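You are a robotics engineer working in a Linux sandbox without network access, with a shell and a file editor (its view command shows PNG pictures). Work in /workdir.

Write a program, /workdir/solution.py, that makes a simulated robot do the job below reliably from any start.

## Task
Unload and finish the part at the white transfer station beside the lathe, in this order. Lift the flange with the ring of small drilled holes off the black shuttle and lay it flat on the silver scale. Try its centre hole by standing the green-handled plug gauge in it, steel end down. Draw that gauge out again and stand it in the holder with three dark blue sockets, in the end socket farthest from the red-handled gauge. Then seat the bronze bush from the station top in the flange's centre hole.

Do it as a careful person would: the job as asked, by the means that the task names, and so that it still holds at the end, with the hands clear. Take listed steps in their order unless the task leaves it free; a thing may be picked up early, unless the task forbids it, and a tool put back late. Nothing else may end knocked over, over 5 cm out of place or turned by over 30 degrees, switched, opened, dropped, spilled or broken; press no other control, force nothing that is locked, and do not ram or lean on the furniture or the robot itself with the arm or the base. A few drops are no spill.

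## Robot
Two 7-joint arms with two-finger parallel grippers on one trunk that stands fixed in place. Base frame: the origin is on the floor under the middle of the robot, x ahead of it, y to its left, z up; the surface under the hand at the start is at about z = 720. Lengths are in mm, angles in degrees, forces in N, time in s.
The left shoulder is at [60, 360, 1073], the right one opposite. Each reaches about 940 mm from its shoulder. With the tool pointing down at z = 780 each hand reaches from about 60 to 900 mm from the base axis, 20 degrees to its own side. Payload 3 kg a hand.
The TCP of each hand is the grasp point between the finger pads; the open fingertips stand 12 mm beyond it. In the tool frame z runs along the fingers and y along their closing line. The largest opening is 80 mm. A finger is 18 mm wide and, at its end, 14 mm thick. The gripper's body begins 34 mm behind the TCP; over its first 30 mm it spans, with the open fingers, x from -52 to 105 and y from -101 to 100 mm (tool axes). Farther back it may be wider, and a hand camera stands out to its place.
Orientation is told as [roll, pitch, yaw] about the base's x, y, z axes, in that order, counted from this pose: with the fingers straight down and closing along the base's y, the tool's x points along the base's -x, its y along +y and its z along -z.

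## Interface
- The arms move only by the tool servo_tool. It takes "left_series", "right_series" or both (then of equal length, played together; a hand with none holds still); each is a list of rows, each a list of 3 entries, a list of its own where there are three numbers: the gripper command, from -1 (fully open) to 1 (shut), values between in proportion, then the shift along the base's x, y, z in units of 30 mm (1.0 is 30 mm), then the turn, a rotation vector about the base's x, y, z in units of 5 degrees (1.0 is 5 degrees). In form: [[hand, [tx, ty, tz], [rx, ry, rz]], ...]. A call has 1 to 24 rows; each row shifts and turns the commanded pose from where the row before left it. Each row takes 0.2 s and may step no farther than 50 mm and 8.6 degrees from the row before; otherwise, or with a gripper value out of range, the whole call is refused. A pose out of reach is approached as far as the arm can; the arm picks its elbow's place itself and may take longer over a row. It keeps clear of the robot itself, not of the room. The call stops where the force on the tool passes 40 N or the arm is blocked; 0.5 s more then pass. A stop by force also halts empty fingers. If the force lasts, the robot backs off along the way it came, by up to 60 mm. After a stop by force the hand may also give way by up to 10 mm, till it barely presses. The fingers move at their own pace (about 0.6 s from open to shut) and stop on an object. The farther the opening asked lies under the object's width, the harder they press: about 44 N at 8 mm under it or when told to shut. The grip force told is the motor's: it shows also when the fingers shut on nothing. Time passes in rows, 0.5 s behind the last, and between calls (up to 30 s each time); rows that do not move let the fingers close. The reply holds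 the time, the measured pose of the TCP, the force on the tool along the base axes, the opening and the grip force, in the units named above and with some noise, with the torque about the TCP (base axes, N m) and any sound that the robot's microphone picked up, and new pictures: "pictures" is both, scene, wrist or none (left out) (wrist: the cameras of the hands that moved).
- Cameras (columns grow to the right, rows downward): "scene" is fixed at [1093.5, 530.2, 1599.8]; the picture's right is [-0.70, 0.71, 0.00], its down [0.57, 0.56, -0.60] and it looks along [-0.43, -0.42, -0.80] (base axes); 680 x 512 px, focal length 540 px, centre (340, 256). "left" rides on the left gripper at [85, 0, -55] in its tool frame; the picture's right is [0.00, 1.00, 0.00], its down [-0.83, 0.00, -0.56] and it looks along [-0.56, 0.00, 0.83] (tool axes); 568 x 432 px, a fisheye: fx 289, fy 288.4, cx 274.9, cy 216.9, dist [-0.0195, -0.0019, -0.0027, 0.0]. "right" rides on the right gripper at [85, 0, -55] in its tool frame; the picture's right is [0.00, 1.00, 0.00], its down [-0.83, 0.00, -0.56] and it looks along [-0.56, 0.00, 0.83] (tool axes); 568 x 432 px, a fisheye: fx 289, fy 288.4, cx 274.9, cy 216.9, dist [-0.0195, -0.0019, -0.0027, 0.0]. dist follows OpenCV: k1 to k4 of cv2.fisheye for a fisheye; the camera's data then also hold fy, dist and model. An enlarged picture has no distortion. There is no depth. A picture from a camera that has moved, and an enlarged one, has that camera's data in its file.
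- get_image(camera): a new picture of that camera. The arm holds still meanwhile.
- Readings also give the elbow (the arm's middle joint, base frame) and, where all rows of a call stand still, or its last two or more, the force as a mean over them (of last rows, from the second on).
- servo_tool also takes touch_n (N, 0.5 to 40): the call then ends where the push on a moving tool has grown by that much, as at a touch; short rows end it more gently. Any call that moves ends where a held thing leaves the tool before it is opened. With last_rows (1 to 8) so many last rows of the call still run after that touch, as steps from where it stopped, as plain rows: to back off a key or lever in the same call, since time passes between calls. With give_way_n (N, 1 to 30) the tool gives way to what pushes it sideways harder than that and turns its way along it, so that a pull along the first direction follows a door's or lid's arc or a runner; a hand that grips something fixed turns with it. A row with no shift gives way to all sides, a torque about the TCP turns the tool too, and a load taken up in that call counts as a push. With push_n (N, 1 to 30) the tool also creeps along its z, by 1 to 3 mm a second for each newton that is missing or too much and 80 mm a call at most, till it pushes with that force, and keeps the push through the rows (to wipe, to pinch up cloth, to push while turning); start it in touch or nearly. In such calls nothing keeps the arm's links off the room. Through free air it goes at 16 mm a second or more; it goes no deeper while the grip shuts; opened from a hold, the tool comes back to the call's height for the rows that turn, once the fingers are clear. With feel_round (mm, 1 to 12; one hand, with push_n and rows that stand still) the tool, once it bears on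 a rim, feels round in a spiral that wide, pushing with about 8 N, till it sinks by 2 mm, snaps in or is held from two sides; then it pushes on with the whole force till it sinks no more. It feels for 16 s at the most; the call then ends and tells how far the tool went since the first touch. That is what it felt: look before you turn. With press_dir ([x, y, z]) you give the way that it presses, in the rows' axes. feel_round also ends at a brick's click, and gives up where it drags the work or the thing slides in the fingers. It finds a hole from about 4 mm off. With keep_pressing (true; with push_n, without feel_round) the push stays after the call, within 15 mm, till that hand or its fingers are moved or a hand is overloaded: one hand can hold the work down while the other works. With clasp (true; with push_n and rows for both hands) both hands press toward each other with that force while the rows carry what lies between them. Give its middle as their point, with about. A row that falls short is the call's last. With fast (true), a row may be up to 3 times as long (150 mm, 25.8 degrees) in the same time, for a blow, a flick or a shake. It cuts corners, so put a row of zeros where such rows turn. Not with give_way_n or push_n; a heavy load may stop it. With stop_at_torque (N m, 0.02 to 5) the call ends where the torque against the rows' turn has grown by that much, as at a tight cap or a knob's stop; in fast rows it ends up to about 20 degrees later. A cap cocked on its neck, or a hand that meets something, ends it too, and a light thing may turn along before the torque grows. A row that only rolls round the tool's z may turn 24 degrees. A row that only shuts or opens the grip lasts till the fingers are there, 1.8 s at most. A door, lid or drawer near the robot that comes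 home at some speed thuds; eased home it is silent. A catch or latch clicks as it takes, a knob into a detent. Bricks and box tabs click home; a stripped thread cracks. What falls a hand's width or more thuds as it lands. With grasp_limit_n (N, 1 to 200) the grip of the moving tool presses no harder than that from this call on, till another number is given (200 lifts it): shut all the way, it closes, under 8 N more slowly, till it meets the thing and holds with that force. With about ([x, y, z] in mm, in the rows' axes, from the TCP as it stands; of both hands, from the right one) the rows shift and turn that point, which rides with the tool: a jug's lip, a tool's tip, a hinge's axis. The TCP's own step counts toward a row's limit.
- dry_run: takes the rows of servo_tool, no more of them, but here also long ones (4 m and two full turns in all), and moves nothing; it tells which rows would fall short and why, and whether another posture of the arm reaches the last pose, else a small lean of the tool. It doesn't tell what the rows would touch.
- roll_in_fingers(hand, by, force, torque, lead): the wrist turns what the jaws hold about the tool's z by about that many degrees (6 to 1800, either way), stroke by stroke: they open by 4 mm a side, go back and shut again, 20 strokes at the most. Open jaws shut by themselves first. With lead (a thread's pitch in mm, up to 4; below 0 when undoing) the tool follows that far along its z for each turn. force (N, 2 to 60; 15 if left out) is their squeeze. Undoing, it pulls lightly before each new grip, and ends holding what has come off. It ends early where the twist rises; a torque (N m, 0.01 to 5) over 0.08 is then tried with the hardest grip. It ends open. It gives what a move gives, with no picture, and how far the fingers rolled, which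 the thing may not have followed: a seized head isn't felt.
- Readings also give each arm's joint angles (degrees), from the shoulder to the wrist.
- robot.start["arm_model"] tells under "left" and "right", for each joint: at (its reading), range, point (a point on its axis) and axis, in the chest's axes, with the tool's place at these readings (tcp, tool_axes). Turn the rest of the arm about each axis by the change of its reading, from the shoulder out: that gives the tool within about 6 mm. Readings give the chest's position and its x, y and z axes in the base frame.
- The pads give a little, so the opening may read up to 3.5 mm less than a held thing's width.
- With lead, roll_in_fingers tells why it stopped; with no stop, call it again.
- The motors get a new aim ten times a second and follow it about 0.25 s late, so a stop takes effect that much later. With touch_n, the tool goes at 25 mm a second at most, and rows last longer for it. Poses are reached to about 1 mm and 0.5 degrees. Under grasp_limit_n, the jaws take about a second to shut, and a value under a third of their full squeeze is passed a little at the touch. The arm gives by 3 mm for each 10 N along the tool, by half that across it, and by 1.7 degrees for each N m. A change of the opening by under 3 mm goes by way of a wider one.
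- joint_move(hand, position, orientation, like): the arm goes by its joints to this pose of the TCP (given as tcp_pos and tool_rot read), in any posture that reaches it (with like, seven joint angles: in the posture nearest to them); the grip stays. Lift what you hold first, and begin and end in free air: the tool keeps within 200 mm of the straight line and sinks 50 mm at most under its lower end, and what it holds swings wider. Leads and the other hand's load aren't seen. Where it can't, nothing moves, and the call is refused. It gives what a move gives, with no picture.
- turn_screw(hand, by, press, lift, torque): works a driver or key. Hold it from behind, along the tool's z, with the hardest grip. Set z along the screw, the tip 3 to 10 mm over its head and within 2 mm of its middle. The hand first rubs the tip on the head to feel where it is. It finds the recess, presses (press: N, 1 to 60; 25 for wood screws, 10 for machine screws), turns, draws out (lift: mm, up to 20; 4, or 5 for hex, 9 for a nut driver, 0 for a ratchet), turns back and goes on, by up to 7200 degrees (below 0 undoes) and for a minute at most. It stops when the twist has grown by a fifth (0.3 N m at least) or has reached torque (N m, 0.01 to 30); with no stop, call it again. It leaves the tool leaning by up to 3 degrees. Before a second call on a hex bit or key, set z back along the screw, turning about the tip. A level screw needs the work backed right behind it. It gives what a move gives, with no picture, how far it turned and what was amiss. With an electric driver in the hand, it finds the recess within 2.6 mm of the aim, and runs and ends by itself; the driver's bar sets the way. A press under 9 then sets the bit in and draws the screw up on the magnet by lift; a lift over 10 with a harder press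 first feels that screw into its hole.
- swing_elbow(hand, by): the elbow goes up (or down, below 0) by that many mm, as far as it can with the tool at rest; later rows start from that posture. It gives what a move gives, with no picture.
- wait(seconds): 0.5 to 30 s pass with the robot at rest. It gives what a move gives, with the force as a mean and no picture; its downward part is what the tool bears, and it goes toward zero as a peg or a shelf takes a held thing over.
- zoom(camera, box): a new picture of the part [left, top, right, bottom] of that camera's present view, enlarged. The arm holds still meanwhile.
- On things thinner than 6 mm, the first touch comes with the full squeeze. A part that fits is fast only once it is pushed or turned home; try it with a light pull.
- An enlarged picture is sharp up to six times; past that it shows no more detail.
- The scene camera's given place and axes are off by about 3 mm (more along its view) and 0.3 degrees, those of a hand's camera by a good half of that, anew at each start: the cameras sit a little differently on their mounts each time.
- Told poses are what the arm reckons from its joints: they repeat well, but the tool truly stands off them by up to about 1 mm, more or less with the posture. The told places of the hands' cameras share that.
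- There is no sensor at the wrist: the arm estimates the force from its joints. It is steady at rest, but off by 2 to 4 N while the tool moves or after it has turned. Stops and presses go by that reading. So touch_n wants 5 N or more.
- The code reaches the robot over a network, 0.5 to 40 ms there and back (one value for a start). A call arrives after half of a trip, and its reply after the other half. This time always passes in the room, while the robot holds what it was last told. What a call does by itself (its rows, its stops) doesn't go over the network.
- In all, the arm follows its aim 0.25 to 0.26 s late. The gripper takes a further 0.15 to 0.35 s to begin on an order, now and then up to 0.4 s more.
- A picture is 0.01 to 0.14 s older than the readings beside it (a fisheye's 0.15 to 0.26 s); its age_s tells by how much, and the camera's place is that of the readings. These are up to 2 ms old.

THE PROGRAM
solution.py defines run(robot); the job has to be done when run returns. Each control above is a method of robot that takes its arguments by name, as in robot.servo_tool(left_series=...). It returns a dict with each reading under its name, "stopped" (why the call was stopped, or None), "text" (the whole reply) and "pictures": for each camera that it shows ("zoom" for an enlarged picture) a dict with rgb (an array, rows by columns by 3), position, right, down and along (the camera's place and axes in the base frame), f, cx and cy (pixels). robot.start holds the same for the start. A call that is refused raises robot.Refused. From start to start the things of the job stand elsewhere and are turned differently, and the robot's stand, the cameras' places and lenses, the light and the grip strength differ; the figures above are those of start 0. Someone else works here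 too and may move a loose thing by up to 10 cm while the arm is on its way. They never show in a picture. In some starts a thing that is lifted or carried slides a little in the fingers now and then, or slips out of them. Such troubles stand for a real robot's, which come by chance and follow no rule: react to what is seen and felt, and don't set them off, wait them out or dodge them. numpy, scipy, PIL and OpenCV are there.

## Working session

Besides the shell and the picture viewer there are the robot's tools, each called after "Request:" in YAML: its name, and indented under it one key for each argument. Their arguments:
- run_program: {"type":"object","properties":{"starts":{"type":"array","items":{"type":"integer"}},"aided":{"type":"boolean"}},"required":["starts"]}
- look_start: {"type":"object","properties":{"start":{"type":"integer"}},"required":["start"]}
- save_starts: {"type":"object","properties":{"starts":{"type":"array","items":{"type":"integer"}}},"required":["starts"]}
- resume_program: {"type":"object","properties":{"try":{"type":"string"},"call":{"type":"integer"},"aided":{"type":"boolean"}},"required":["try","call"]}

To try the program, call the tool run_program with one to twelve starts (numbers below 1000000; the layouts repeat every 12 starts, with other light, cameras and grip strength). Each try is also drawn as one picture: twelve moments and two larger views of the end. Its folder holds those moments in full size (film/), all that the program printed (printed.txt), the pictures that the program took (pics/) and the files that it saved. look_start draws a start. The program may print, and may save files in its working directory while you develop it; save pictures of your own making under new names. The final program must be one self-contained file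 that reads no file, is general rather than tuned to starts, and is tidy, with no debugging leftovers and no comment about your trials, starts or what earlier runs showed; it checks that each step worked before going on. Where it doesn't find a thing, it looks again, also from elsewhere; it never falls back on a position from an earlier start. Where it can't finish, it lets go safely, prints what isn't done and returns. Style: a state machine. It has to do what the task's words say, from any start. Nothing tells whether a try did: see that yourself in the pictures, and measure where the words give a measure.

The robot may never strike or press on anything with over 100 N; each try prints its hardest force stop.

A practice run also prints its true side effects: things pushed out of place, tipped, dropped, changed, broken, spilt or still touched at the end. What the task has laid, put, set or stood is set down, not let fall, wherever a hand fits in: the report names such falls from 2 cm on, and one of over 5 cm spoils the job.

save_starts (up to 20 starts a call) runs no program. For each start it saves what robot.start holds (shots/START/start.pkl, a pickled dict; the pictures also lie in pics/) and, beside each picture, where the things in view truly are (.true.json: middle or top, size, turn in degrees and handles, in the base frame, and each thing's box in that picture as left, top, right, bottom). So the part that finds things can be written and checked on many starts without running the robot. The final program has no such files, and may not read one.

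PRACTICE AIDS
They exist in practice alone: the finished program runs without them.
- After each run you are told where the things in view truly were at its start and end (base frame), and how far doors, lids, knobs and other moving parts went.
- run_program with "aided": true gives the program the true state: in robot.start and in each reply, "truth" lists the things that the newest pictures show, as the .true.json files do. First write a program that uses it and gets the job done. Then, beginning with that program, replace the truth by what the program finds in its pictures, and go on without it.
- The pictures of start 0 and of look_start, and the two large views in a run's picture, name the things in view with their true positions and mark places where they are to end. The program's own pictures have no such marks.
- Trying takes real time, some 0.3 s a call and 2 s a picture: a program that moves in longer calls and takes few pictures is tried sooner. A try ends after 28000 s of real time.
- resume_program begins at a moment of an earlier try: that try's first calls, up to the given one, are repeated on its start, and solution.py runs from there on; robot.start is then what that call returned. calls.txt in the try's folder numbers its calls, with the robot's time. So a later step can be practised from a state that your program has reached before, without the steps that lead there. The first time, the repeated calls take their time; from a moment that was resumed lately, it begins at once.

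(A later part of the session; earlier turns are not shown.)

```bash
cd /workdir/dev; cat src/50_planning.py src/60_robot.py src/70_handling.py
```

```text
# ---------------------------------------------------------------- the arms' build, and planning

UPPER_ARM, FOREARM, FOREARM_DROOP, WRIST_OFFSET, WRIST_LENGTH = 326.6, 392.8, 12.1, 88.0, 207.0
FULL_OPENING, FINGERTIP = 80.0, 12.0
LEAST_ROOM, ROUTE_ROOM, AMPLE_ROOM = 6.0, 18.0, 60.0

# The gripper body and its corners, the box and camera on it, and the last link;
# then that link's beak and cable, which are mirrored on the right arm.
HAND_BALLS = np.vstack([
    balls(22, [0], np.linspace(-82, 82, 9), [-54, -80]), balls(10, [-9, 9], [-93, 93], [-42]),
    balls(18, [-36], [-8, 8], [-48, -68]), balls(24, [90], [-4, 4], [-59]),
    balls(13, [65], [0], [-80]), balls(13, [47], [0], [-92]),
    balls(36, [0], [0], [-92]), balls(50, [0], [0], [-135, -170, -207, -240])])
LEFT_WRIST_BALLS = np.vstack([balls(34, [-12, 12], [60], [-128]), balls(16, [0], [-88, -62], [-112])])

Posture = namedtuple("Posture", "wrist elbow hinge slack")


def finger_balls(opening):
    sides = np.array([-1, 1])
    return np.vstack([balls(8, [-3, 3], sides * (opening / 2 + 7), [4, -4]),
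                      balls(12, [0], sides * (opening / 2 + 16), [-15, -27])])


def hand_solids(opening):
    """What hides a hand camera's view: the gripper's body and its fingers."""
    return [box((-28, 28), (-105, 105), (-100, -34))] + [
        box((-10, 10), side * (opening / 2 + np.array(ys)), zs)
        for side in (-1, 1) for ys, zs in (((0.5, 16), (-8, FINGERTIP)), ((7, 30), (-35, -6)))]


class Build:
    """An arm's geometry, with the elbow over the line from the shoulder to the wrist."""

    def __init__(self, shoulder, side):
        self.shoulder, self.side = shoulder, side
        self.column = drum(95, (0, shoulder[2] + 70), *shoulder[:2])
        self.balls = np.vstack([HAND_BALLS, LEFT_WRIST_BALLS * [1, side, 1, 1]])

    def easy_yaw(self, points):
        """The yaw that has the last joint in the middle of its range."""
        return bearing(points[..., :3] - self.shoulder) - 45.0 * self.side

    def poses(self, tools):
        """Poses for tool frames, each yaw counted the way round that the last joint can take."""
        poses = pose_of(tools)
        easy = self.easy_yaw(poses)
        poses[..., 5] = easy + wrap(poses[..., 5] - easy)
        return poses

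    def posture(self, poses):
        """Where the joints are, and how far (mm or degrees) the arm is from a limit."""
        tools = frame_of(poses)
        axis = axis_of(tools)
        root = origin_of(tools) - WRIST_LENGTH * axis
        forearm = unit((root - self.shoulder) * [1, 1, 0]) - 0.5 * UP
        for _ in range(4):
            outward = unit(forearm - dot(forearm, axis)[..., None] * axis)
            wrist = root - WRIST_OFFSET * outward
            span = np.linalg.norm(wrist - self.shoulder, axis=-1, keepdims=True)
            ahead = (wrist - self.shoulder) / span
            above = unit(UP - ahead[..., 2:] * ahead)
            rise = np.arccos(np.clip((FOREARM ** 2 + span ** 2 - UPPER_ARM ** 2) / (2 * FOREARM * span), -1, 1))
            droop = rise + np.radians(FOREARM_DROOP)
            forearm = ahead * np.cos(droop) - above * np.sin(droop)
        elbow = wrist - FOREARM * (ahead * np.cos(rise) - above * np.sin(rise))
        hinge = np.cross(outward, axis)
        bend = np.degrees(np.arccos(dot(forearm, axis).clip(-1, 1)))
        back = -tools[..., :3, 0]
        twist = np.degrees(np.arctan2(dot(back, hinge), dot(back, outward))) + 45.0 * self.side
        roughly = poses[..., 5] - self.easy_yaw(poses)
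        twist = roughly + wrap(twist - roughly)
        slack = np.min([UPPER_ARM + FOREARM - span[..., 0], apart(wrist, self.shoulder) - 190.0,
                        bend - 10.0, 2 * (158.0 - np.abs(twist))], axis=0)
        return Posture(wrist, elbow, hinge * self.side, slack)

    def solids(self, pose):
        """The arm in rough, as it stands in the way of the other arm or of the scene camera."""
        wrist, elbow, hinge, _ = self.posture(pose)
        hand = [box((-32, 32), (-105, 105), (-125, -34)), box((-52, 112), (-20, 20), (-100, -36)),
                box((-10, 10), (-68, 68), (-34, FINGERTIP)), drum(70, (-280, -100))]
        return placed(hand, frame_of(pose)) + [
            rod(wrist - 15 * hinge, wrist + 80 * hinge, 60), rod(wrist + 30 * hinge, elbow, 80),
            rod(elbow, self.shoulder, 100), self.column]


class Planner:
    """Measures the room that an arm, with what it holds, has among solids, and finds it ways."""

    METRIC = np.array([1, 1, 1, 3, 3, 1.8])

    def __init__(self, build, solids, opening, load=np.zeros((0, 4))):
        self.build = build
        self.solids = [*solids, build.column]
        self.balls = np.vstack([build.balls, finger_balls(opening), load])

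    def room(self, poses):
        wrist, elbow, hinge, slack = self.build.posture(poses)
        room = np.minimum(slack, AMPLE_ROOM)
        live = np.flatnonzero(room > -AMPLE_ROOM / 4)
        back = unit(elbow - wrist)
        links = [wrist + aside * hinge + behind * back
                 for aside, behind in ((-5, 0), (35, 0), (72, 0), (65, 70), (45, 140), (10, 210))]
        centres = np.concatenate([carry_points(frame_of(poses)[live], self.balls[:, :3]),
                                  np.stack(links, axis=1)[live]], axis=1)
        radii = np.r_[self.balls[:, 3], np.full(len(links), 56.0)]
        lows, highs = (centres - radii[:, None]).min(axis=1), (centres + radii[:, None]).max(axis=1)
        for solid in self.solids:
            middle, extent = origin_of(solid.frame), np.abs(solid.frame[:3, :3]) @ solid.half
            gap = np.maximum(lows - middle - extent, middle - extent - highs).max(axis=1)
            near = gap < room[live].clip(0)
            room[live[near]] = np.minimum(room[live[near]], (solid.distance(centres[near]) - radii).min(axis=1))
        return room

    def length(self, a, b):
        return np.linalg.norm((b - a) * self.METRIC, axis=-1)

    def line(self, a, b):
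        return np.linspace(a, b, 2 + int(self.length(a, b) / 8))

    def paced(self, a, b):
        """A pose for each row from a to b: close together at the ends and where room is tight."""
        poses = self.line(a, b)
        from_ends = np.minimum(self.length(a, poses), self.length(b, poses))
        pace = np.clip(np.minimum(0.5 * self.room(poses), 8 + 0.5 * from_ends), 9, 30)
        rows = np.maximum(self.length(poses[0], poses[1]) / pace[1:], np.abs(poses[1] - poses[0])[3:].sum() / 7.5)
        clock = np.r_[0, np.cumsum(rows + 1e-6)]
        shares = np.interp(np.linspace(0, clock[-1], int(clock[-1]) + 2), clock, np.linspace(0, 1, len(poses)))
        return a + np.r_[shares[1:], 1][:, None] * (b - a)

    def route(self, start, goal):
        """Corners of a free way: straight, else over the top, else round by random trees."""
        ends = self.room(np.array([start, goal]))

        def free(*corners):
            poses = np.vstack([self.line(a, b) for a, b in zip(corners, corners[1:])])
            wanted = np.minimum(ends[0] - 2 + 0.08 * self.length(start, poses),
                                ends[1] - 2 + 0.08 * self.length(goal, poses))
            return np.all(self.room(poses) >= wanted.clip(max=ROUTE_ROOM))

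        if free(start, goal):
            return [start, goal]
        for level in max(start[2], goal[2]) + np.arange(0, 260, 20):
            over_start, over_goal = raised(start, level - start[2]), raised(goal, level - goal[2])
            for bends in ([], [np.r_[over_goal[:3], start[3:]]], [np.r_[over_start[:3], goal[3:]]]):
                corners = [start, over_start, *bends, over_goal, goal]
                if free(*corners):
                    return self.shortened(corners, free)
        corners = self.explore(start, goal, free)
        return corners and self.shortened(corners, free)

    def explore(self, start, goal, free):
        random = np.random.default_rng(0)
        trees = [[[start]], [[goal]]]
        for attempt in range(1200):
            aim = start + random.uniform(0, 1, 6) * (goal - start)
            aim = raised(aim, 60) + random.normal(0, [90, 90, 70, 6, 10, 30])
            reached = []
            for tree in trees if attempt % 2 else trees[::-1]:
                branch = tree[np.argmin(self.length(np.array([way[-1] for way in tree]), aim))]
                for pose in np.linspace(branch[-1], aim, 2 + int(self.length(branch[-1], aim) / 40))[1:]:
                    if not free(branch[-1], pose):
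                        break
                    branch = branch + [pose]
                    tree.append(branch)
                aim = branch[-1]
                reached.append(branch)
            if np.allclose(reached[0][-1], reached[1][-1]):
                corners = reached[0] + reached[1][::-1]
                return corners if attempt % 2 else corners[::-1]
        return None

    @staticmethod
    def shortened(corners, free):
        kept = [0]
        while kept[-1] < len(corners) - 1:
            here = kept[-1]
            kept.append(next(k for k in range(len(corners) - 1, here, -1)
                             if k == here + 1 or free(corners[here], corners[k])))
        return [corners[k] for k in kept]


# ---------------------------------------------------------------- arms and cameras

class Setback(Exception):
    """Something did not go as it should; the job may try again."""


class Dropped(Setback):
    """The thing is no longer in the fingers."""


class Arm(Build):
    """Moves one arm and keeps its latest readings."""

    def __init__(self, robot, name):
        start = robot.start
        shoulder = np.array(start["arm_model"][name]["point"][1]) @ np.array(start["chest axes"])
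        super().__init__(start["chest position"] + shoulder, 1 if name == "left" else -1)
        self.robot, self.name = robot, name
        self.opening = FULL_OPENING
        self.read(start)
        self.aim = self.pose

    def read(self, reply):
        self.tool = frame_of([*reply[f"{self.name}_tcp_pos"], *reply[f"{self.name}_tool_rot"]])
        self.pose = self.poses(self.tool)
        self.width = reply[f"{self.name}_width"]

    def play(self, poses, **options):
        """Pass through the poses, one in each row.  Tell why the arm stopped early, if it did."""
        for first in range(0, len(poses), 24):
            part = np.array([self.aim, *poses[first:first + 24]])
            axes = Rotation.from_euler("xyz", part[:, 3:], degrees=True)
            turns = (axes[1:] * axes[:-1].inv()).as_rotvec(degrees=True)
            rows = [[1 - 2 * self.opening / FULL_OPENING, (step / 30).tolist(), (twist / 5).tolist()]
                    for step, twist in zip(np.diff(part[:, :3], axis=0), turns)]
            reply = self.robot.servo_tool(**{f"{self.name}_series": rows}, **options)
            self.read(reply)
            self.aim = self.pose if reply["stopped"] or "push_n" in options else part[-1]
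            if reply["stopped"]:
                return reply["stopped"]
        return None

    def slide(self, goal, pace=8.0, **options):
        """Go straight to a pose, by that many mm in each row, and come to rest."""
        change = np.abs(goal - self.aim)
        rows = int(max(np.linalg.norm(change[:3]) / pace, change[3:].sum() / 3)) + 1
        return self.play([*np.linspace(self.aim, goal, rows + 1)[1:], goal], **options)

    def settle(self, goal):
        """Go to a pose nearby, and take out what error the arm leaves."""
        for _ in range(5):
            stop = self.slide(goal)
            error = np.abs(self.pose - goal)
            if stop or (error[:3].max() < 0.35 and error[3:5].max() < 0.25):
                return stop
            self.aim = goal + 0.8 * (self.pose - goal)
        self.aim = goal
        return None

    def feel(self, goal, force=10.0):
        """Creep toward a pose until something is touched; return how far short of it that is."""
        self.slide(goal, pace=2.5, touch_n=force)
        return np.linalg.norm(self.pose[:3] - goal[:3])

    def press(self, force, **options):
        return self.play([self.aim] * 6, push_n=force, press_dir=[0, 0, -1], **options)

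    def set_fingers(self, opening):
        self.opening = opening
        self.play([self.aim] * 3)


class Camera:
    """Takes views, corrected for the camera's tint and for how it sits on its mount."""

    def __init__(self, robot, name, arm=None):
        self.robot, self.name, self.arm = robot, name, arm
        self.first = robot.start["pictures"][name]
        self.cast = colour_cast(self.first)
        self.offset = np.zeros(3)
        if arm:
            view = self.view(self.first)
            guesses = [arm.tool @ frame([0.83 * k, y, -0.56 * k]) for k in (-3, 0, 3) for y in (-1.5, 1.5)]
            self.correct(arm.tool, best_fit(fit_shape([view], OPEN_FINGERS, guess, (3, 3, 3, 0, 0, 0), 4)
                                            for guess in guesses))

    def mount_axes(self):
        return self.arm.tool[:3, :3] if self.arm else np.eye(3)

    def correct(self, known, fit):
        """Shift the camera so that a thing of known place is seen there."""
        if fit.score > FIND_SCORE:
            self.offset += (origin_of(known) - origin_of(fit.frame)) @ self.mount_axes()

    def view(self, picture, blockers=()):
        return View(picture, picture["position"] + self.mount_axes() @ self.offset, self.cast, blockers)

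    def take(self, blockers):
        return self.view(self.robot.get_image(camera=self.name)["pictures"][self.name], blockers)

    def enlarge(self, view, points):
        """An enlarged view of those of the points that the view has in its frame."""
        pixels = view.pixels(points[view.frames(points)])
        if not len(pixels):
            return view
        corners = np.clip([pixels.min(axis=0) - 20, pixels.max(axis=0) + 20], 0, view.size)
        reply = self.robot.zoom(camera=self.name, box=[int(k) for k in corners.ravel()])
        return self.view(reply["pictures"]["zoom"], view.blockers)


# ---------------------------------------------------------------- how things are held and put

# A hold is the tool's frame in the thing's frame, with a cost.  Makeshift holds only serve to
# stand a thing on the station top.  The load is the thing as spheres.
Hold = namedtuple("Hold", "tool cost")
Handling = namedtuple("Handling", "holds makeshifts opening widths load")
Choice = namedtuple("Choice", "pose rest cost")
Plan = namedtuple("Plan", "arm hold pose spot cost")


def pitched_holds(height, costs):
    return [Hold(frame_of([0, 0, height, 0, pitch, 0]), cost) for pitch, cost in costs.items()]


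HANDLING = {
    # One finger goes into the centre hole and the other over the rim.
    FLANGE: Handling([Hold(frame_of([0, side * 51.5, 20, 0, 0, 0]), 0) for side in (-1, 1)], [],
                     FULL_OPENING, (73.0, 79.0),
                     np.vstack([np.c_[ring(radius, z, count=count)[:, :3], np.full(count, size)]
                                for radius, z, count, size in ((83, 29, 24, 8), (55, 34, 8, 14), (22, 11, 8, 11))])),
    GAUGE: Handling(pitched_holds(92, {20: 0, 10: 3, 28: 3, 0: 8, 36: 10}),
                    pitched_holds(85, {-25: 10, -50: 15, 75: 25}), 50.0, (12.0, 20.0),
                    np.vstack([balls(16, [0], [0], [14, 26]), balls(10, [0], [0], [48, 64])])),
    BUSH: Handling(pitched_holds(31, {10: 0, 0: 1, 20: 3, 28: 8, -12: 8, 35: 15}),
                   pitched_holds(26, {-24: 10, -42: 15, 60: 15}), 56.0, (26.0, 38.0),
                   balls(18, [0], [0], [16])),
}
HOVER = 45.0
SPINS = spin(np.arange(0.0, 360.0, 10.0))


def tightness(room):
    return np.where(room < LEAST_ROOM, np.inf, (30.0 - room).clip(0) ** 2 / 20)


def load_of(name, hold):
    load = HANDLING[name].load
    return np.c_[carry_points(np.linalg.inv(hold), load[:, :3]), load[:, 3]]


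def best_turn(planner, rests, costs, hold, yaw):
    """Of a round thing's possible rests, and the turns of a hold about it, choose the best."""
    tools = (rests[:, None] @ SPINS @ hold).reshape(-1, 4, 4)
    poses = planner.build.poses(tools)
    costs = (np.repeat(costs, len(SPINS)) + 0.02 * np.abs(poses[:, 5] - yaw)
             + 25 * np.abs(tools[:, 2, 1]) + np.where(slant(-axis_of(tools)) > 78, np.inf, 0))
    room = planner.build.posture(poses).slack
    live = np.argsort(costs + tightness(room))[:400]
    for height in (0.0, HOVER / 2, HOVER + 5):
        room[live] = np.minimum(room[live], planner.room(raised(poses[live], height)))
    roofed = np.min([planner.room(raised(poses[live], height)) for height in (90, 130)], axis=0) < 0
    totals = costs[live] + tightness(room[live]) + 6 * roofed
    best = live[totals.argmin()]
    return Choice(poses[best], rests[best // len(SPINS)], totals.min())


def scale_margin(points):
    """How far a hub at these points of the scale's frame is from the edge and from the tare key."""
    edge_gap = np.min(SCALE_HALF - np.abs(points[..., :2]), axis=-1)
    return np.minimum(edge_gap, apart(points, TARE_KEY) - 25) - HUB_RADIUS


def scale_rests(scale):
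    points = balls(0, np.arange(-60, 61, 6), np.arange(-84, 85, 6), [SCALE_TOP])[:, :3]
    points = points[scale_margin(points) > -10]
    return scale @ frame(points), 2 * apart(points, np.zeros(2)) - 3 * scale_margin(points).clip(max=0)


def far_socket(holder, red_gauge):
    sockets = holder @ frame([[x, 0, SOCKET_FLOOR] for x in (-SOCKET_PITCH, SOCKET_PITCH)])
    return sockets[apart(origin_of(sockets), origin_of(red_gauge)).argmax()]
```

```bash
cd /workdir/dev; cat src/80_job.py
```

```text
# ---------------------------------------------------------------- the job

# A step takes a thing to a support, where it sinks by that depth.
Step = namedtuple("Step", "thing support depth words")
STEPS = (
    Step(FLANGE, SCALE, 0.0, "lay the flange on the scale"),
    Step(GAUGE, FLANGE, BORE_MOUTH, "stand the green gauge in the flange's centre hole"),
    Step(GAUGE, HOLDER, SOCKET_TOP - SOCKET_FLOOR, "stand the green gauge in the holder"),
    Step(BUSH, FLANGE, COLLAR_SEAT, "seat the bush in the flange"),
)
SETBACKS_ALLOWED = 10
LOOKOUT_HEIGHT = STATION_TOP + 255.0


class Cell:
    """The robot at the station: it looks, and moves its arms clear of what it has seen."""

    def __init__(self, robot):
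        self.robot = robot
        self.arms = [Arm(robot, name) for name in ("left", "right")]
        self.eyes = {arm: Camera(robot, arm.name, arm) for arm in self.arms}
        self.scene = Camera(robot, "scene")
        self.bench = Bench()
        self.held = self.hold = None

    def other(self, arm):
        return self.arms[arm is self.arms[0]]

    def held_place(self):
        return self.arm.tool @ np.linalg.inv(self.hold)

    def blockers(self, camera):
        return [solid for arm in self.arms for solid in
                (placed(hand_solids(arm.width), arm.tool) if arm is camera.arm else arm.solids(arm.pose))]

    def behind_load(self, view):
        if not self.held:
            return view
        view = copy.copy(view)
        view.blockers = view.blockers + placed(MODELS[self.held].solids, self.held_place())
        return view

    def glance(self, camera=None):
        """Take a view, with the working hand's camera if no other is named, and learn from it."""
        camera = camera or self.eyes[self.arm]
        view = camera.take(self.blockers(camera))
        self.bench.review(self.behind_load(view), [name for name in MODELS if name != self.held])
        return view

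    def inspect(self, name, view):
        """Measure a thing close to the working hand, in a view and in an enlargement of it."""
        place = self.bench.places[name]
        detail = self.eyes[self.arm].enlarge(view, outline_points(name, place))
        views = [self.behind_load(detail)]
        fit = self.bench.track(views, name, place, reach=5)
        loose = self.bench.track(views, name, fit.frame, LOOSE, 4)
        fit = loose if loose.score > fit.score + 0.12 else fit
        if fit.score < KEEP_SCORE:
            self.bench.missing.add(name)
            raise Setback(f"the {name} is not where it was seen")
        self.bench.note(name, fit.frame, detail.grain(origin_of(place)))
        return fit.frame

    def travel(self, arm, goal, short=0.0):
        """Go to a pose by a free way, slowly where there is little room; maybe stop short of it."""
        other = self.other(arm)
        load = [load_of(self.held, self.hold)] if self.held and arm is self.arm else []
        planner = Planner(arm, self.bench.solids() + other.solids(other.pose), max(arm.width, arm.opening), *load)
        corners = planner.route(arm.aim, goal)
        if corners is None:
            raise Setback(f"the {arm.name} arm finds no free way")
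        poses = np.vstack([planner.paced(a, b) for a, b in zip(corners, corners[1:])])
        poses = poses[:np.argmax(apart(poses, goal) < short) + 1] if short else poses
        stop = arm.play([*poses, poses[-1]])
        self.check_grip()
        if stop or np.linalg.norm(arm.pose[:3] - arm.aim[:3]) > 12:
            raise Setback(f"the {arm.name} arm did not get through ({stop or 'it fell short'})")

    def check_grip(self):
        if self.held:
            least, most = HANDLING[self.held].widths
            if not least < self.arm.width < most:
                raise Dropped(f"the {self.held} is not in the fingers")

    def park(self, arm):
        pose = np.r_[arm.shoulder + [370, 90 * arm.side, 10], 0, 0, 0]
        if np.abs(arm.aim - pose).max() > 10:
            self.travel(arm, pose)

    def engage(self, arm):
        """Make this the working arm, with the other out of its way."""
        self.park(self.other(arm))
        self.arm = arm

    def nearer_arm(self, point):
        return min(self.arms, key=lambda arm: apart(arm.shoulder, point))

    def look_over(self, point, yaw=None):
        """Look down on a point from above all that stands on the station."""
        arm, other = self.arm, self.other(self.arm)
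        yaw = arm.aim[5] if yaw is None else yaw
        backs, yaws = balls(0, [0, 70, 140, 210], yaw + np.arange(-270, 271, 15), [0])[:, :2].T
        spots = np.r_[point[:2], LOOKOUT_HEIGHT] - backs[:, None] * heading(yaws)
        poses = np.c_[spots, 0 * yaws, 0 * yaws, yaws]
        room = Planner(arm, self.bench.solids() + other.solids(other.pose), FULL_OPENING).room(poses)
        costs = 3 * tightness(room) + 0.4 * backs + 0.3 * np.abs(yaws - yaw)
        if np.isfinite(costs.min()):
            self.travel(arm, poses[costs.argmin()])
        return self.glance()

    def search(self, names):
        """Look for those of the things that are missing: where they were, then all over the station."""
        points = [origin_of(self.bench.places[name]) for name in names
                  if name in self.bench.missing and name in self.bench.places]
        points += list(carry_points(self.bench.station, np.array(
            [[-400, -120, 0], [-400, 80, 0], [-100, 40, 0], [-60, -240, 0], [-400, -330, 0]])))
        for point in points:
            if not self.bench.missing.intersection(names):
                return
            self.engage(self.nearer_arm(point))
            self.look_over(point)
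            self.glance(self.scene)
        if self.bench.missing.intersection(names):
            self.park(self.arm)
            view = self.glance(self.scene)
            for point in points:
                self.bench.review(self.scene.enlarge(view, point + ring(230, 50)[:, :3]),
                                  self.bench.missing.intersection(names))
        if self.bench.missing.intersection(names):
            raise Setback(f"not found: {', '.join(sorted(self.bench.missing.intersection(names)))}")


class Job(Cell):
    """The state machine.  Each state is a method that returns the next state."""

    def __init__(self, robot):
        super().__init__(robot)
        self.steps = list(STEPS)
        self.setbacks = Counter()
        self.plan = None

    def run(self):
        state = self.survey
        while state:
            try:
                state = state()
            except (Setback, self.robot.Refused) as setback:
                print(f"Setback while going to {self.step.words}: {setback}.")
                self.setbacks[self.step] += 1
                if isinstance(setback, Dropped):
                    self.bench.note(self.held, self.held_place())
                    self.bench.forget(self.held)
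                    self.held = None
                state = self.recover if self.setbacks[self.step] <= SETBACKS_ALLOWED else self.give_up

    @property
    def step(self):
        return self.steps[0] if self.steps else STEPS[-1]

    # Choosing the hand, the hold and the resting place.

    def rests(self, spot=None):
        """Where the step's thing may come to rest, with costs; a spot is a stopover on the way."""
        places = self.bench.places
        if spot is not None:
            return spot[None], np.zeros(1)
        if self.step.support == SCALE:
            return scale_rests(places[SCALE])
        if self.step.support == HOLDER:
            return self.rests(far_socket(places[HOLDER], places[RED_GAUGE]))
        return self.rests(places[FLANGE] @ frame(UP * (BORE_MOUTH - self.step.depth)))

    def choose_rest(self, arm, hold, yaw, spot):
        thing = self.step.thing
        solids = self.bench.solids(thing, self.step.support if spot is None else None)
        planner = Planner(arm, solids, HANDLING[thing].opening, load_of(thing, hold))
        return best_turn(planner, *self.rests(spot), hold, yaw)

    def plan_move(self, place, spot=None):
        """The best way to take the thing from a place to its support or to a spot, if there is one."""
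        handling = HANDLING[self.step.thing]
        solids = self.bench.solids(self.step.thing)
        plans = []
        for arm, hold in itertools.product(self.arms, handling.holds + handling.makeshifts * (spot is not None)):
            pick = best_turn(Planner(arm, solids, handling.opening), place[None], [0], hold.tool, arm.aim[5])
            if np.isfinite(pick.cost):
                put = self.choose_rest(arm, hold.tool, pick.pose[5], spot)
                cost = pick.cost + put.cost + hold.cost + 4 * (arm is not self.arm)
                plans.append(Plan(arm, hold.tool, pick.pose, spot, cost))
        return min((plan for plan in plans if np.isfinite(plan.cost)), key=lambda plan: plan.cost, default=None)

    def free_spots(self, near):
        """Places on the open part of the station top, the roomiest first."""
        points = carry_points(self.bench.station, balls(0, range(-440, 101, 30), range(-335, -109, 25), [0])[:, :3])
        room = np.min([solid.distance(points + UP * height) for solid in self.bench.solids(self.step.thing)[1:]
                       for height in (5, 45)], axis=0)
        order = np.argsort(0.02 * apart(points, near) - room.clip(max=70))
        return frame(points[order[room[order] > 28]][:25])

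    def make_plan(self):
        place = self.bench.places[self.step.thing]
        plan = self.plan_move(place)
        if plan:
            return plan
        if self.step.thing != FLANGE:
            options = []
            for spot in self.free_spots(origin_of(place)):
                onward = self.plan_move(spot)
                plan = onward and self.plan_move(place, spot)
                if plan:
                    options.append(plan._replace(cost=plan.cost + onward.cost))
                if len(options) == 4:
                    break
            if options:
                return min(options, key=lambda plan: plan.cost)
        self.bench.missing.add(self.step.thing)
        raise Setback(f"no hand can take the {self.step.thing} there")

    # The states.

    def survey(self):
        """Find the station and the things on it."""
        cameras = [self.scene, *self.eyes.values()]
        views = [camera.view(camera.first, self.blockers(camera)) for camera in cameras]
        for arm, yaw in itertools.product(self.arms, (-20, 15, -55)):
            if self.bench.find_station(views):
                break
            self.engage(arm)
            self.travel(arm, np.r_[arm.shoulder + 520 * heading(yaw * arm.side) + 30 * UP, 0, 0, yaw * arm.side])
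            views = [camera.take(self.blockers(camera)) for camera in (self.scene, self.eyes[arm])]
        if self.bench.station is None:
            print("The station was not found.")
            return self.give_up
        middle = carry_points(self.bench.station, np.array([[-260.0, -100.0, 0.0]]))[0]
        self.engage(self.nearer_arm(middle))
        overview = self.look_over(middle, bearing(self.bench.station[:3, 0]) - 90 * self.arm.side)
        fit = self.bench.fit_station([overview, *views[1:]], STANDING)
        if fit.score > KEEP_SCORE:
            self.bench.station = fit.frame
        self.scene.correct(self.bench.station, self.bench.fit_station(views[:1], (8, 8, 8, 0, 0, 0)))
        for view in views[::-1]:
            self.bench.review(view, [name for name in MODELS if name in self.bench.missing])
        return self.locate

    def locate(self):
        """See where the step's things are now, and choose a hand."""
        needed = [self.step.thing, self.step.support] + [RED_GAUGE] * (self.step.support == HOLDER)
        self.search(needed)
        self.plan = self.make_plan()
        self.engage(self.plan.arm)
        if apart(self.arm.pose, self.plan.pose) > 60:
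            self.look_over(origin_of(self.bench.places[self.step.thing]), self.plan.pose[5])
            self.search(needed)
            self.plan = self.make_plan()
            self.engage(self.plan.arm)
        return self.approach

    def approach(self):
        """Bring the open fingers over the thing, and measure it from there."""
        thing, arm, plan = self.step.thing, self.arm, self.plan
        arm.opening = HANDLING[thing].opening
        self.travel(arm, raised(plan.pose, HOVER))
        expected = frame_of(plan.pose) @ np.linalg.inv(plan.hold)
        seen = self.inspect(thing, self.glance())
        place = frame(origin_of(seen), swing(axis_of(expected), axis_of(seen)) @ expected[:3, :3])
        pose = arm.poses(place @ plan.hold)
        planner = Planner(arm, self.bench.solids(thing), arm.opening)
        if planner.length(pose, plan.pose) > 20 or planner.room(planner.line(arm.aim, pose)).min() < 2:
            raise Setback(f"the {thing} or something near it has moved")
        self.plan = plan._replace(pose=pose)
        return self.grip

    def grip(self):
        """Lower the fingers round the thing, shut them and lift it."""
        thing, arm, pose = self.step.thing, self.arm, self.plan.pose
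        place = self.bench.places[thing]
        way_in = axis_of(place) if thing == FLANGE else UP
        above = shifted(pose, way_in * (28 if thing == FLANGE else 15))
        stop = arm.slide(shifted(pose, way_in * (HOVER - 5))) or arm.settle(above)
        if stop or (arm.feel(pose) > 3 and arm.feel(pose, 14) > 3):
            raise Setback(f"the fingers met something before they were round the {thing}")
        arm.settle(pose)
        arm.set_fingers(0.0)
        self.held, self.hold = thing, self.plan.hold
        self.bench.forget(thing)
        self.check_grip()
        stop = arm.slide(raised(arm.aim, HOVER + 5), pace=4)
        self.check_grip()
        if stop:
            raise Setback(f"the {thing} did not come free")
        return self.carry

    def carry(self):
        """Bring the thing over its resting place, with a look ahead on the way."""
        for short in (150.0, 0.0):
            goal = raised(self.choose_rest(self.arm, self.hold, self.arm.aim[5], self.plan.spot).pose, HOVER + 5)
            self.travel(self.arm, goal, short)
            if short:
                self.glance(self.scene)
                self.measure_hold(self.glance())
        return self.align

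    def measure_hold(self, view):
        """See how the thing sits in the fingers."""
        self.check_grip()
        place = self.held_place()
        views = [view if self.held == FLANGE else self.eyes[self.arm].enlarge(view, outline_points(self.held, place))]
        fit = self.bench.track(views, self.held, place, (3, 3, 0, 0, 0, 8), 4)
        loose = self.bench.track(views, self.held, place, LOOSE, 8)
        fit = loose if loose.score > fit.score + 0.08 else fit
        if fit.score > KEEP_SCORE:
            place = frame(origin_of(fit.frame), swing(axis_of(place), axis_of(fit.frame)) @ place[:3, :3])
            self.hold = np.linalg.inv(place) @ self.arm.tool

    def align(self):
        """Line the thing up just over its resting place, by sight."""
        arm, spot = self.arm, self.plan.spot
        depth = self.step.depth if spot is None else 0.0
        for _ in range(4):
            view = self.glance()
            self.measure_hold(view)
            if depth:
                self.inspect(self.step.support, view)
            else:
                self.glance(self.scene)
            choice = self.choose_rest(arm, self.hold, arm.aim[5], spot)
            place = self.held_place()
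            rest = frame(origin_of(choice.rest), swing(axis_of(place), UP) @ place[:3, :3])
            self.rest = rest
            goal = raised(arm.poses(rest @ self.hold), depth + 5)
            miss = np.linalg.norm(goal[:3] - arm.pose[:3])
            if apart(origin_of(rest), origin_of(place)) > 25:
                raise Setback(f"the {self.step.support} has moved")
            arm.settle(goal)
            if miss < 2 or not depth:
                break
        return self.lower

    def lower(self):
        """Lower the thing until it bears on its support."""
        arm = self.arm
        depth = self.step.depth if self.plan.spot is None else 0.0
        home = arm.poses(self.rest @ self.hold)
        arm.feel(raised(arm.aim, home[2] - 8 - arm.aim[2]))
        self.check_grip()
        if depth and arm.pose[2] - home[2] > depth - 8:
            arm.press(10, feel_round=5)
            arm.feel(raised(arm.aim, home[2] - 8 - arm.aim[2]))
            self.check_grip()
        if arm.pose[2] - home[2] > max(depth - 10, 6):
            raise Setback(f"the {self.held} does not go down")
        return self.release

    def release(self):
        """Let go, and draw the fingers clear."""
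        arm, thing = self.arm, self.held
        arm.set_fingers(HANDLING[thing].opening)
        self.held = None
        self.bench.note(thing, self.rest)
        if thing == BUSH and self.plan.spot is None:
            return self.press_home
        arm.slide(raised(arm.aim, HOVER), pace=5)
        return self.verify if self.plan.spot is None else self.locate

    def press_home(self):
        """Push the bush down with the fingertips until its collar bears."""
        arm = self.arm
        arm.slide(raised(arm.aim, 20), pace=5)
        arm.set_fingers(12.0)
        tip = carry_points(arm.tool, FINGERTIP * UP[None])[0]
        arm.slide(shifted(arm.aim, (origin_of(self.rest) - tip) * [1, 1, 0]))
        arm.feel(raised(arm.aim, -30), 14)
        arm.slide(raised(arm.aim, HOVER))
        arm.set_fingers(FULL_OPENING)
        return self.verify

    def is_done(self, step):
        places = self.bench.places
        place = places[step.thing]
        if step.support == SCALE:
            foot = origin_of(np.linalg.inv(places[SCALE]) @ place)
            return slant(axis_of(place)) < 4 and abs(foot[2] - SCALE_TOP) < 6 and scale_margin(foot) > -14
        seat = (far_socket(places[HOLDER], places[RED_GAUGE]) if step.support == HOLDER
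                else places[FLANGE] @ frame(UP * (BORE_MOUTH - step.depth)))
        miss = origin_of(place) - origin_of(seat)
        return slant(axis_of(place)) < 8 and np.hypot(*miss[:2]) < 6 and abs(miss[2]) < 6

    def verify(self):
        """Check that the thing stands by itself where it should."""
        step = self.step
        self.robot.wait(seconds=1.5)
        view = self.look_over(origin_of(self.rest)) if step.thing == FLANGE else self.glance()
        self.inspect(step.thing, view)
        if not self.is_done(step):
            raise Setback(f"the {step.thing} does not rest where it should")
        if step.thing == FLANGE:
            place, scale = self.bench.places[FLANGE], origin_of(self.bench.places[SCALE])
            plan = self.plan_move(place)
            if plan and not self.setbacks["centre"]:
                better = self.choose_rest(plan.arm, plan.hold, plan.pose[5], None).rest
                if apart(origin_of(better), scale) < apart(origin_of(place), scale) - 25:
                    self.setbacks["centre"] += 1
                    return self.locate
        print(f"Done: {step.words}.")
        self.steps.pop(0)
        return self.locate if self.steps else self.finish

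    def recover(self):
        """Back off upward, and take the step up again."""
        arm = self.arm
        if not self.held:
            arm.set_fingers(max(arm.opening, HANDLING[self.step.thing].opening))
        planner = Planner(arm, self.bench.solids(*MODELS), arm.width)
        if planner.room(planner.line(raised(arm.aim, 20), raised(arm.aim, HOVER))).min() > 0:
            arm.slide(raised(arm.aim, HOVER))
        return self.carry if self.held else self.locate

    def finish(self):
        self.look_over(origin_of(self.bench.places[FLANGE]))
        self.park(self.arm)
        print("The job is done.")

    def give_up(self):
        print("Not done: " + "; ".join(step.words for step in self.steps) + ".")


def run(robot):
    Job(robot).run()
```

```bash
cd /workdir/dev; cat debug.py lib.py sim.py build.sh rep.py
```

```text
# ================= development wrapper
import pickle, time, functools, traceback
np.set_printoptions(precision=1,suppress=True,linewidth=200)
NAMES={FLANGE:'drilled flange',SCALE:'parts scale',HOLDER:'gauge holder',RED_GAUGE:'red plug gauge',GAUGE:'green plug gauge',BUSH:'bronze bush'}
HALF={FLANGE:16,SCALE:9,HOLDER:16.5,RED_GAUGE:57.5,GAUGE:57.5,BUSH:14}
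class Spy:
    def __init__(s,r):
        s.r=r; s.start=r.start; s.Refused=r.Refused; s.T={}; s.n=0; s.clock=0; s.fresh=set(); s.eat(r.start)
    def eat(s,rep):
        if rep.get('truth'): s.fresh=set()
        for t in rep.get('truth') or []:
            o=s.T.get(t['name']); s.fresh.add(t['name'])
            if o and 'centre' in t and np.abs(np.subtract(t['centre'],o['centre'])).max()>2.5 and t['name']!=NAMES.get(JOB and JOB.held) and 'tare' not in t['name']:
                print('      TRUTH moved',t['name'],o['centre'],'->',t['centre'],'tilt',t.get('tilt'))
            s.T[t['name']]=t
    def __getattr__(s,k):
        f=getattr(s.r,k)
        def g(**kw):
            rep=f(**kw); s.n+=1; s.eat(rep); s.clock=rep.get('clock',s.clock)
            for p in (rep.get('pictures') or {}).values(): p['call']=s.n
            if k=='servo_tool':
                h='left' if 'left_series' in kw else 'right'; o={a:b for a,b in kw.items() if 'series' not in a}
                snd=[l for l in rep['text'].split('\n') if 'sound' in l or 'heard' in l or 'first touch' in l]
                if rep['stopped'] or o or snd: print('      #%d'%s.n,h,o,rep[h+'_tcp_pos'],rep[h+'_tool_rot'],'F',rep[h+'_contact_force'],'w',rep[h+'_width'],(rep['stopped'] or '')[:100],snd or '')
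            return rep
        return g
JOB=None; LOG=[]
def versus(name,place):
    t=JOB.robot.T.get(NAMES[name]); c=carry_points(place,UP[None]*HALF[name])[0]
    return '%s %s tilt %.1f'%(name,c,slant(axis_of(place)))+(' err %s true tilt %s%s'%(c-t['centre'],t['tilt'],'' if NAMES[name] in JOB.robot.fresh else ' (old)') if t else '')
def wrapm(cls,name,after=None,before=None):
    f=getattr(cls,name)
    @functools.wraps(f)
    def g(self,*a,**k):
        b=before(self,*a,**k) if before else None
        t=time.process_time(); r=f(self,*a,**k)
        if after: after(self,r,b,time.process_time()-t,*a,**k)
        return r
    setattr(cls,name,g)
def snapshot(j):
    return dict(bench=copy.deepcopy(j.bench.__dict__),arms=[{k:v for k,v in a.__dict__.items() if k in('aim','pose','tool','width','opening')} for a in j.arms],cams=[(c.cast,c.offset.copy()) for c in [j.scene,*j.eyes.values()]],arm=j.arms.index(j.arm),steps=[STEPS.index(x) for x in j.steps],plan=j.plan and (j.arms.index(j.plan.arm),*j.plan[1:]),rest={k:copy.deepcopy(v) for k,v in j.__dict__.items() if isinstance(v,(np.ndarray,str,int,float,type(None))) and k!='plan'})
def state_hook(nm):
    def b(self):
        print('== #%d t=%.0f cpu=%.0f %s [%s -> %s] %s at %s'%(self.robot.n,self.robot.clock,time.process_time(),nm,self.step.thing,self.step.support,self.arm.name,self.arm.pose),'w',self.arm.width)
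        LOG.append(('state',self.robot.n,nm,snapshot(self),dict(self.robot.T)))
    return b
for nm in 'survey locate approach grip lift carry align lower release press_home verify recover finish give_up'.split():
    if hasattr(Job,nm): wrapm(Job,nm,before=state_hook(nm))
def _rev(self,r,b,t,view,names):
    ch=[n for n in self.places if n not in b[0] or self.places[n] is not b[0][n]]
    for n in ch:
        t_=JOB.robot.T.get(NAMES[n]); e=np.linalg.norm(carry_points(self.places[n],UP[None]*HALF[n])[0]-t_['centre']) if t_ else 0
        if n not in b[0] or np.linalg.norm(origin_of(self.places[n])-origin_of(b[0][n]))>5 or e>5: print('    review #%s: %s g%.1f'%(view.call,versus(n,self.places[n]),self.grains[n]))
    if self.missing-b[1]: print('    review #%s: now missing'%view.call,self.missing-b[1])
    if t>6: print('    review took %.1f'%t)
wrapm(Bench,'review',_rev,lambda self,*a:(dict(self.places),set(self.missing)))
TR=[]
wrapm(Bench,'track',lambda self,r,b,t,*a,**k:TR.append(round(r.score,2)))
wrapm(Cell,'inspect',lambda self,r,b,t,n,v:print('    inspect #%d'%self.robot.n,versus(n,r),TR),lambda *a:TR.clear())
wrapm(Job,'measure_hold',lambda self,r,b,t,*a:print('    hold #%d'%self.robot.n,pose_of(self.hold),versus(self.held,self.held_place()),TR),lambda *a:TR.clear())
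wrapm(Job,'make_plan',lambda self,r,b,t:print('    plan',r.arm.name,'hold',pose_of(r.hold),'pose',r.pose,'spot',None if r.spot is None else origin_of(r.spot),'cost %.1f (%.1fs)'%(r.cost,t)))
wrapm(Planner,'route',lambda self,r,b,t,*a:print('    route',self.build.name,r and ' '.join(str(np.rint(c).astype(int).tolist()) for c in r[1:]),'room %.0f'%min(self.room(self.line(a,b)).min() for a,b in zip(r,r[1:])) if r else '','(%.1fs)'%t))
def _view(self,r,b,t,picture,blockers=()):
    r.call=picture.get('call',0)
    if JOB: LOG.append(('view',r.call,self.name,{**{k:v for k,v in picture.items() if k!='rgb'},'png':cv2.imencode('.png',picture['rgb'])[1]},snapshot(JOB),{k:JOB.robot.T[k] for k in JOB.robot.fresh}))
wrapm(Camera,'view',_view)
def run(robot):
    global JOB
    JOB=Job(Spy(robot))
    try: JOB.run()
    except Exception: print(traceback.format_exc())
    finally:
        pickle.dump(({k:v for k,v in robot.start.items()},LOG),open('log.pkl','wb'))
        print('cpu %.0f'%time.process_time())
import glob, pickle, json, sys, time
sys.path.insert(0,'/workdir/dev')
exec(compile(''.join(open(f).read() for f in sorted(glob.glob('/workdir/dev/src/*.py'))),'/workdir/dev/all.py','exec'))
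open('/workdir/dev/all.py','w').write(''.join(open(f).read() for f in sorted(glob.glob('/workdir/dev/src/*.py'))))
from tab import truth
from mont import mont
from geo import loadpic
np.set_printoptions(precision=2,suppress=True,linewidth=200)
def start(s): return pickle.load(open(f'/workdir/shots/{s}/start.pkl','rb'))
def draw(view,items,s=2,crop=True,g=0.7):
    im=cv2.resize(view.rgb[:,:,::-1].astype(np.uint8),None,fx=s,fy=s,interpolation=cv2.INTER_CUBIC); im=(255*(im/255.)**g).astype(np.uint8); allp=[]
    for shape,place in items:
        m=match_edges(view,shape,place,0.8)
        if m is None: continue
        px=view.pixels(carry_points(place,m.points)); allp.append(px)
        for p,mi,w in zip(px,m.misses,m.weights):
            cv2.circle(im,tuple(int(x) for x in ((p+0.5)*s-0.5)*8),8,(0,255,0) if abs(mi)<max(1.1,shape.slack/view.grain(origin_of(place))) and w>0.3 else (0,0,255),-1,cv2.LINE_AA,3)
    if crop and allp:
        a=np.vstack(allp); lo=np.maximum(a.min(0)-15,0)*s; hi=(a.max(0)+15)*s; im=im[int(lo[1]):int(hi[1]),int(lo[0]):int(hi[0])]
    return np.ascontiguousarray(im)

def calib(c,T):
    v=View(c,c['position'])
    f=max((fit_shape([v],OPEN_FINGERS,T@frame([k*0.83,y,-k*0.56]),[3,3,3,0,0,0],4) for k in(-3,0,3) for y in(-1.5,1.5)),key=lambda f:f.score)
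    return (origin_of(T)-origin_of(f.frame))@T[:3,:3],f
def tool(rd,h): return frame_of(list(rd[h+'_tcp_pos'])+list(rd[h+'_tool_rot']))
def tframe(t):
    R=turn(UP*t['yaw'])
    if t['tilt']>10 and 'flange' in t['name']: R=R@turn([0,-15.2,0])
    return frame(t['centre'],R)@frame([0,0,-t['size'][2]/2])
def runviews(run,s):
    d=start(s); off={h:calib(d['pictures'][h],tool(d,h))[0] for h in('left','right')}
    out=[]
    for _,cam,c,rd,tr in pickle.load(open(f'/workdir/runs/{run}/log.pkl','rb')):
        h=[h for h in off if np.linalg.norm(c['position']-np.array(rd[h+'_tcp_pos']))<130]
        T=tool(rd,h[0]) if h else None
        v=View(c,c['position']+(T[:3,:3]@off[h[0]] if h else 0),colour_cast(d['pictures'][h[0] if h else 'scene']))
        if h:
            w=rd[h[0]+'_width']/2
            v.blockers=placed([box((-32,32),(-110,110),(-100,-34))]+[b for s_ in(-1,1) for b in (box((-10,10),sorted((s_*(w+0.5),s_*(w+16))),(-8,12)),box((-11,11),sorted((s_*(w+7),s_*(w+30))),(-35,-6)))],T)
        v.T=T; v.cam=cam; v.truth={t['name']:t for t in tr or []}
        out.append(v)
    return out
def sframe(s):
    f=truth(s)['drilled flange']; R=turn(UP*(f['yaw']+90)); o=np.array(f['centre'])+R@[0,0.7,0]; o[2]=720
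    return frame(o,R)
def startviews(s,cams=('scene','left','right')):
    d=start(s); out=[]
    for h in cams:
        c=d['pictures'][h]
        if h=='scene': v=View(c,c['position'],colour_cast(c))
        else:
            T=tool(d,h); w=40
            v=View(c,c['position']+T[:3,:3]@calib(c,T)[0],colour_cast(c),placed([box((-32,32),(-110,110),(-100,-34))]+[b for s_ in(-1,1) for b in (box((-10,10),sorted((s_*(w+0.5),s_*(w+16))),(-8,12)),box((-11,11),sorted((s_*(w+7),s_*(w+30))),(-35,-6)))],T))
        v.cam=h; out.append(v)
    return out
NAMES={FLANGE:'drilled flange',SCALE:'parts scale',HOLDER:'gauge holder',RED_GAUGE:'red plug gauge',GAUGE:'green plug gauge',BUSH:'bronze bush'}
def truth2(s):
    T={}
    for k in (s%12,s%12+12):
        if k<20: T.update(truth(k))
    return T
"""kinematic rehearsal of the planner on true layouts (no pictures)"""
from lib import *
import lib
np.set_printoptions(precision=0)
class R:
    Refused=KeyError
    def __init__(s,st): s.start=st
def mkjob(s):
    j=Job(R(start(s))); j.bench.station=sframe(s); T=truth2(s)
    if s==10:
        T['gauge holder']=dict(name='',centre=[328,-8,736.5],yaw=-90,tilt=0,size=[0,0,33]); T['red plug gauge']=dict(name='',centre=[328,-66,785.5],yaw=0,tilt=0,size=[0,0,115])
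    for n in MODELS: j.bench.note(n,tframe(T[NAMES[n]]))
    return j
def play(self,poses,**k):
    self.aim=self.pose=poses[-1]; self.tool=frame_of(self.pose); lib.ROWS+=len(poses)
Arm.play=play; Cell.glance=lambda *a:None; Cell.check_grip=lambda s:None; lib.ROWS=0
r0=Planner.route
VERB=True
def route(self,a,b):
    t=time.time(); r=r0(self,a,b)
    if VERB and (not r or len(r)>2): print('        route',self.build.name,r and ' '.join(str(np.rint(c).astype(int).tolist()) for c in r),'room %.0f'%min(self.room(self.line(a,b)).min() for a,b in zip(r,r[1:])) if r else '','(%.1fs)'%(time.time()-t))
    return r
Planner.route=route
def rehearse(j):
    middle = carry_points(j.bench.station, np.array([[-260.0, -100.0, 0.0]]))[0]
    j.engage(j.nearer_arm(middle)); j.look_over(middle, bearing(j.bench.station[:3, 0]) - 90 * j.arm.side)
    again=0
    while j.steps:
        th=j.step.thing; t=time.time(); p=j.plan=j.make_plan(); t=time.time()-t; j.engage(p.arm); a=j.arm
        c=j.choose_rest(a,p.hold,p.pose[5],p.spot); off=apart(origin_of(c.rest),origin_of(j.bench.places[SCALE]))
        if VERB: print('  ',th,a.name,'hold',pose_of(p.hold)[[1,4]],'pick',p.pose,'put',c.pose,'slack',a.posture(np.array([p.pose,c.pose])).slack,'cost %.0f put %.0f'%(p.cost,c.cost),'SPOT' if p.spot is not None else '','off %.0f'%off if th==FLANGE else '','%.1fs'%t)
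        a.width=a.opening=HANDLING[th].opening
        if apart(a.pose,p.pose)>60: j.look_over(origin_of(j.bench.places[th]),p.pose[5])
        j.travel(a,raised(p.pose,HOVER)); j.held,j.hold=th,p.hold; j.bench.forget(th); a.opening=0; a.width=HANDLING[th].widths[1]-2
        a.play([raised(p.pose,HOVER+5)]); j.travel(a,raised(c.pose,HOVER+5)); j.held=None; j.bench.note(th,frame(origin_of(c.rest))); a.width=a.opening=HANDLING[th].opening
        if th==FLANGE and not again:
            again=1; p=j.plan_move(c.rest)
            if p and apart(origin_of(j.choose_rest(p.arm,p.hold,p.pose[5],None).rest),origin_of(j.bench.places[SCALE]))<off-25: continue
        elif p.spot is not None: continue
        j.steps.pop(0)
if __name__=='__main__':
    for s in map(int,sys.argv[1:]):
        print('layout',s); lib.ROWS=0
        try: rehearse(mkjob(s))
        except Setback as e: print('   SETBACK',e)
        print('   rows',lib.ROWS)
#!/bin/bash
# build.sh [final]
cd /workdir/dev
if [ "$1" = final ]; then cat src/*.py > ../solution.py; else cat src/*.py debug.py "$@" > ../solution.py; fi
python3 -m py_compile ../solution.py; git add -A src debug.py >/dev/null 2>&1; git commit -qm build >/dev/null 2>&1; wc -l ../solution.py
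import glob
def rep(n,*pairs):
    p=glob.glob(f'/workdir/dev/src/{n}_*.py')[0]; s=open(p).read()
    for a,b in zip(pairs[::2],pairs[1::2]):
        assert s.count(a)==1,(s.count(a),a)
        s=s.replace(a,b)
    open(p,'w').write(s)
```

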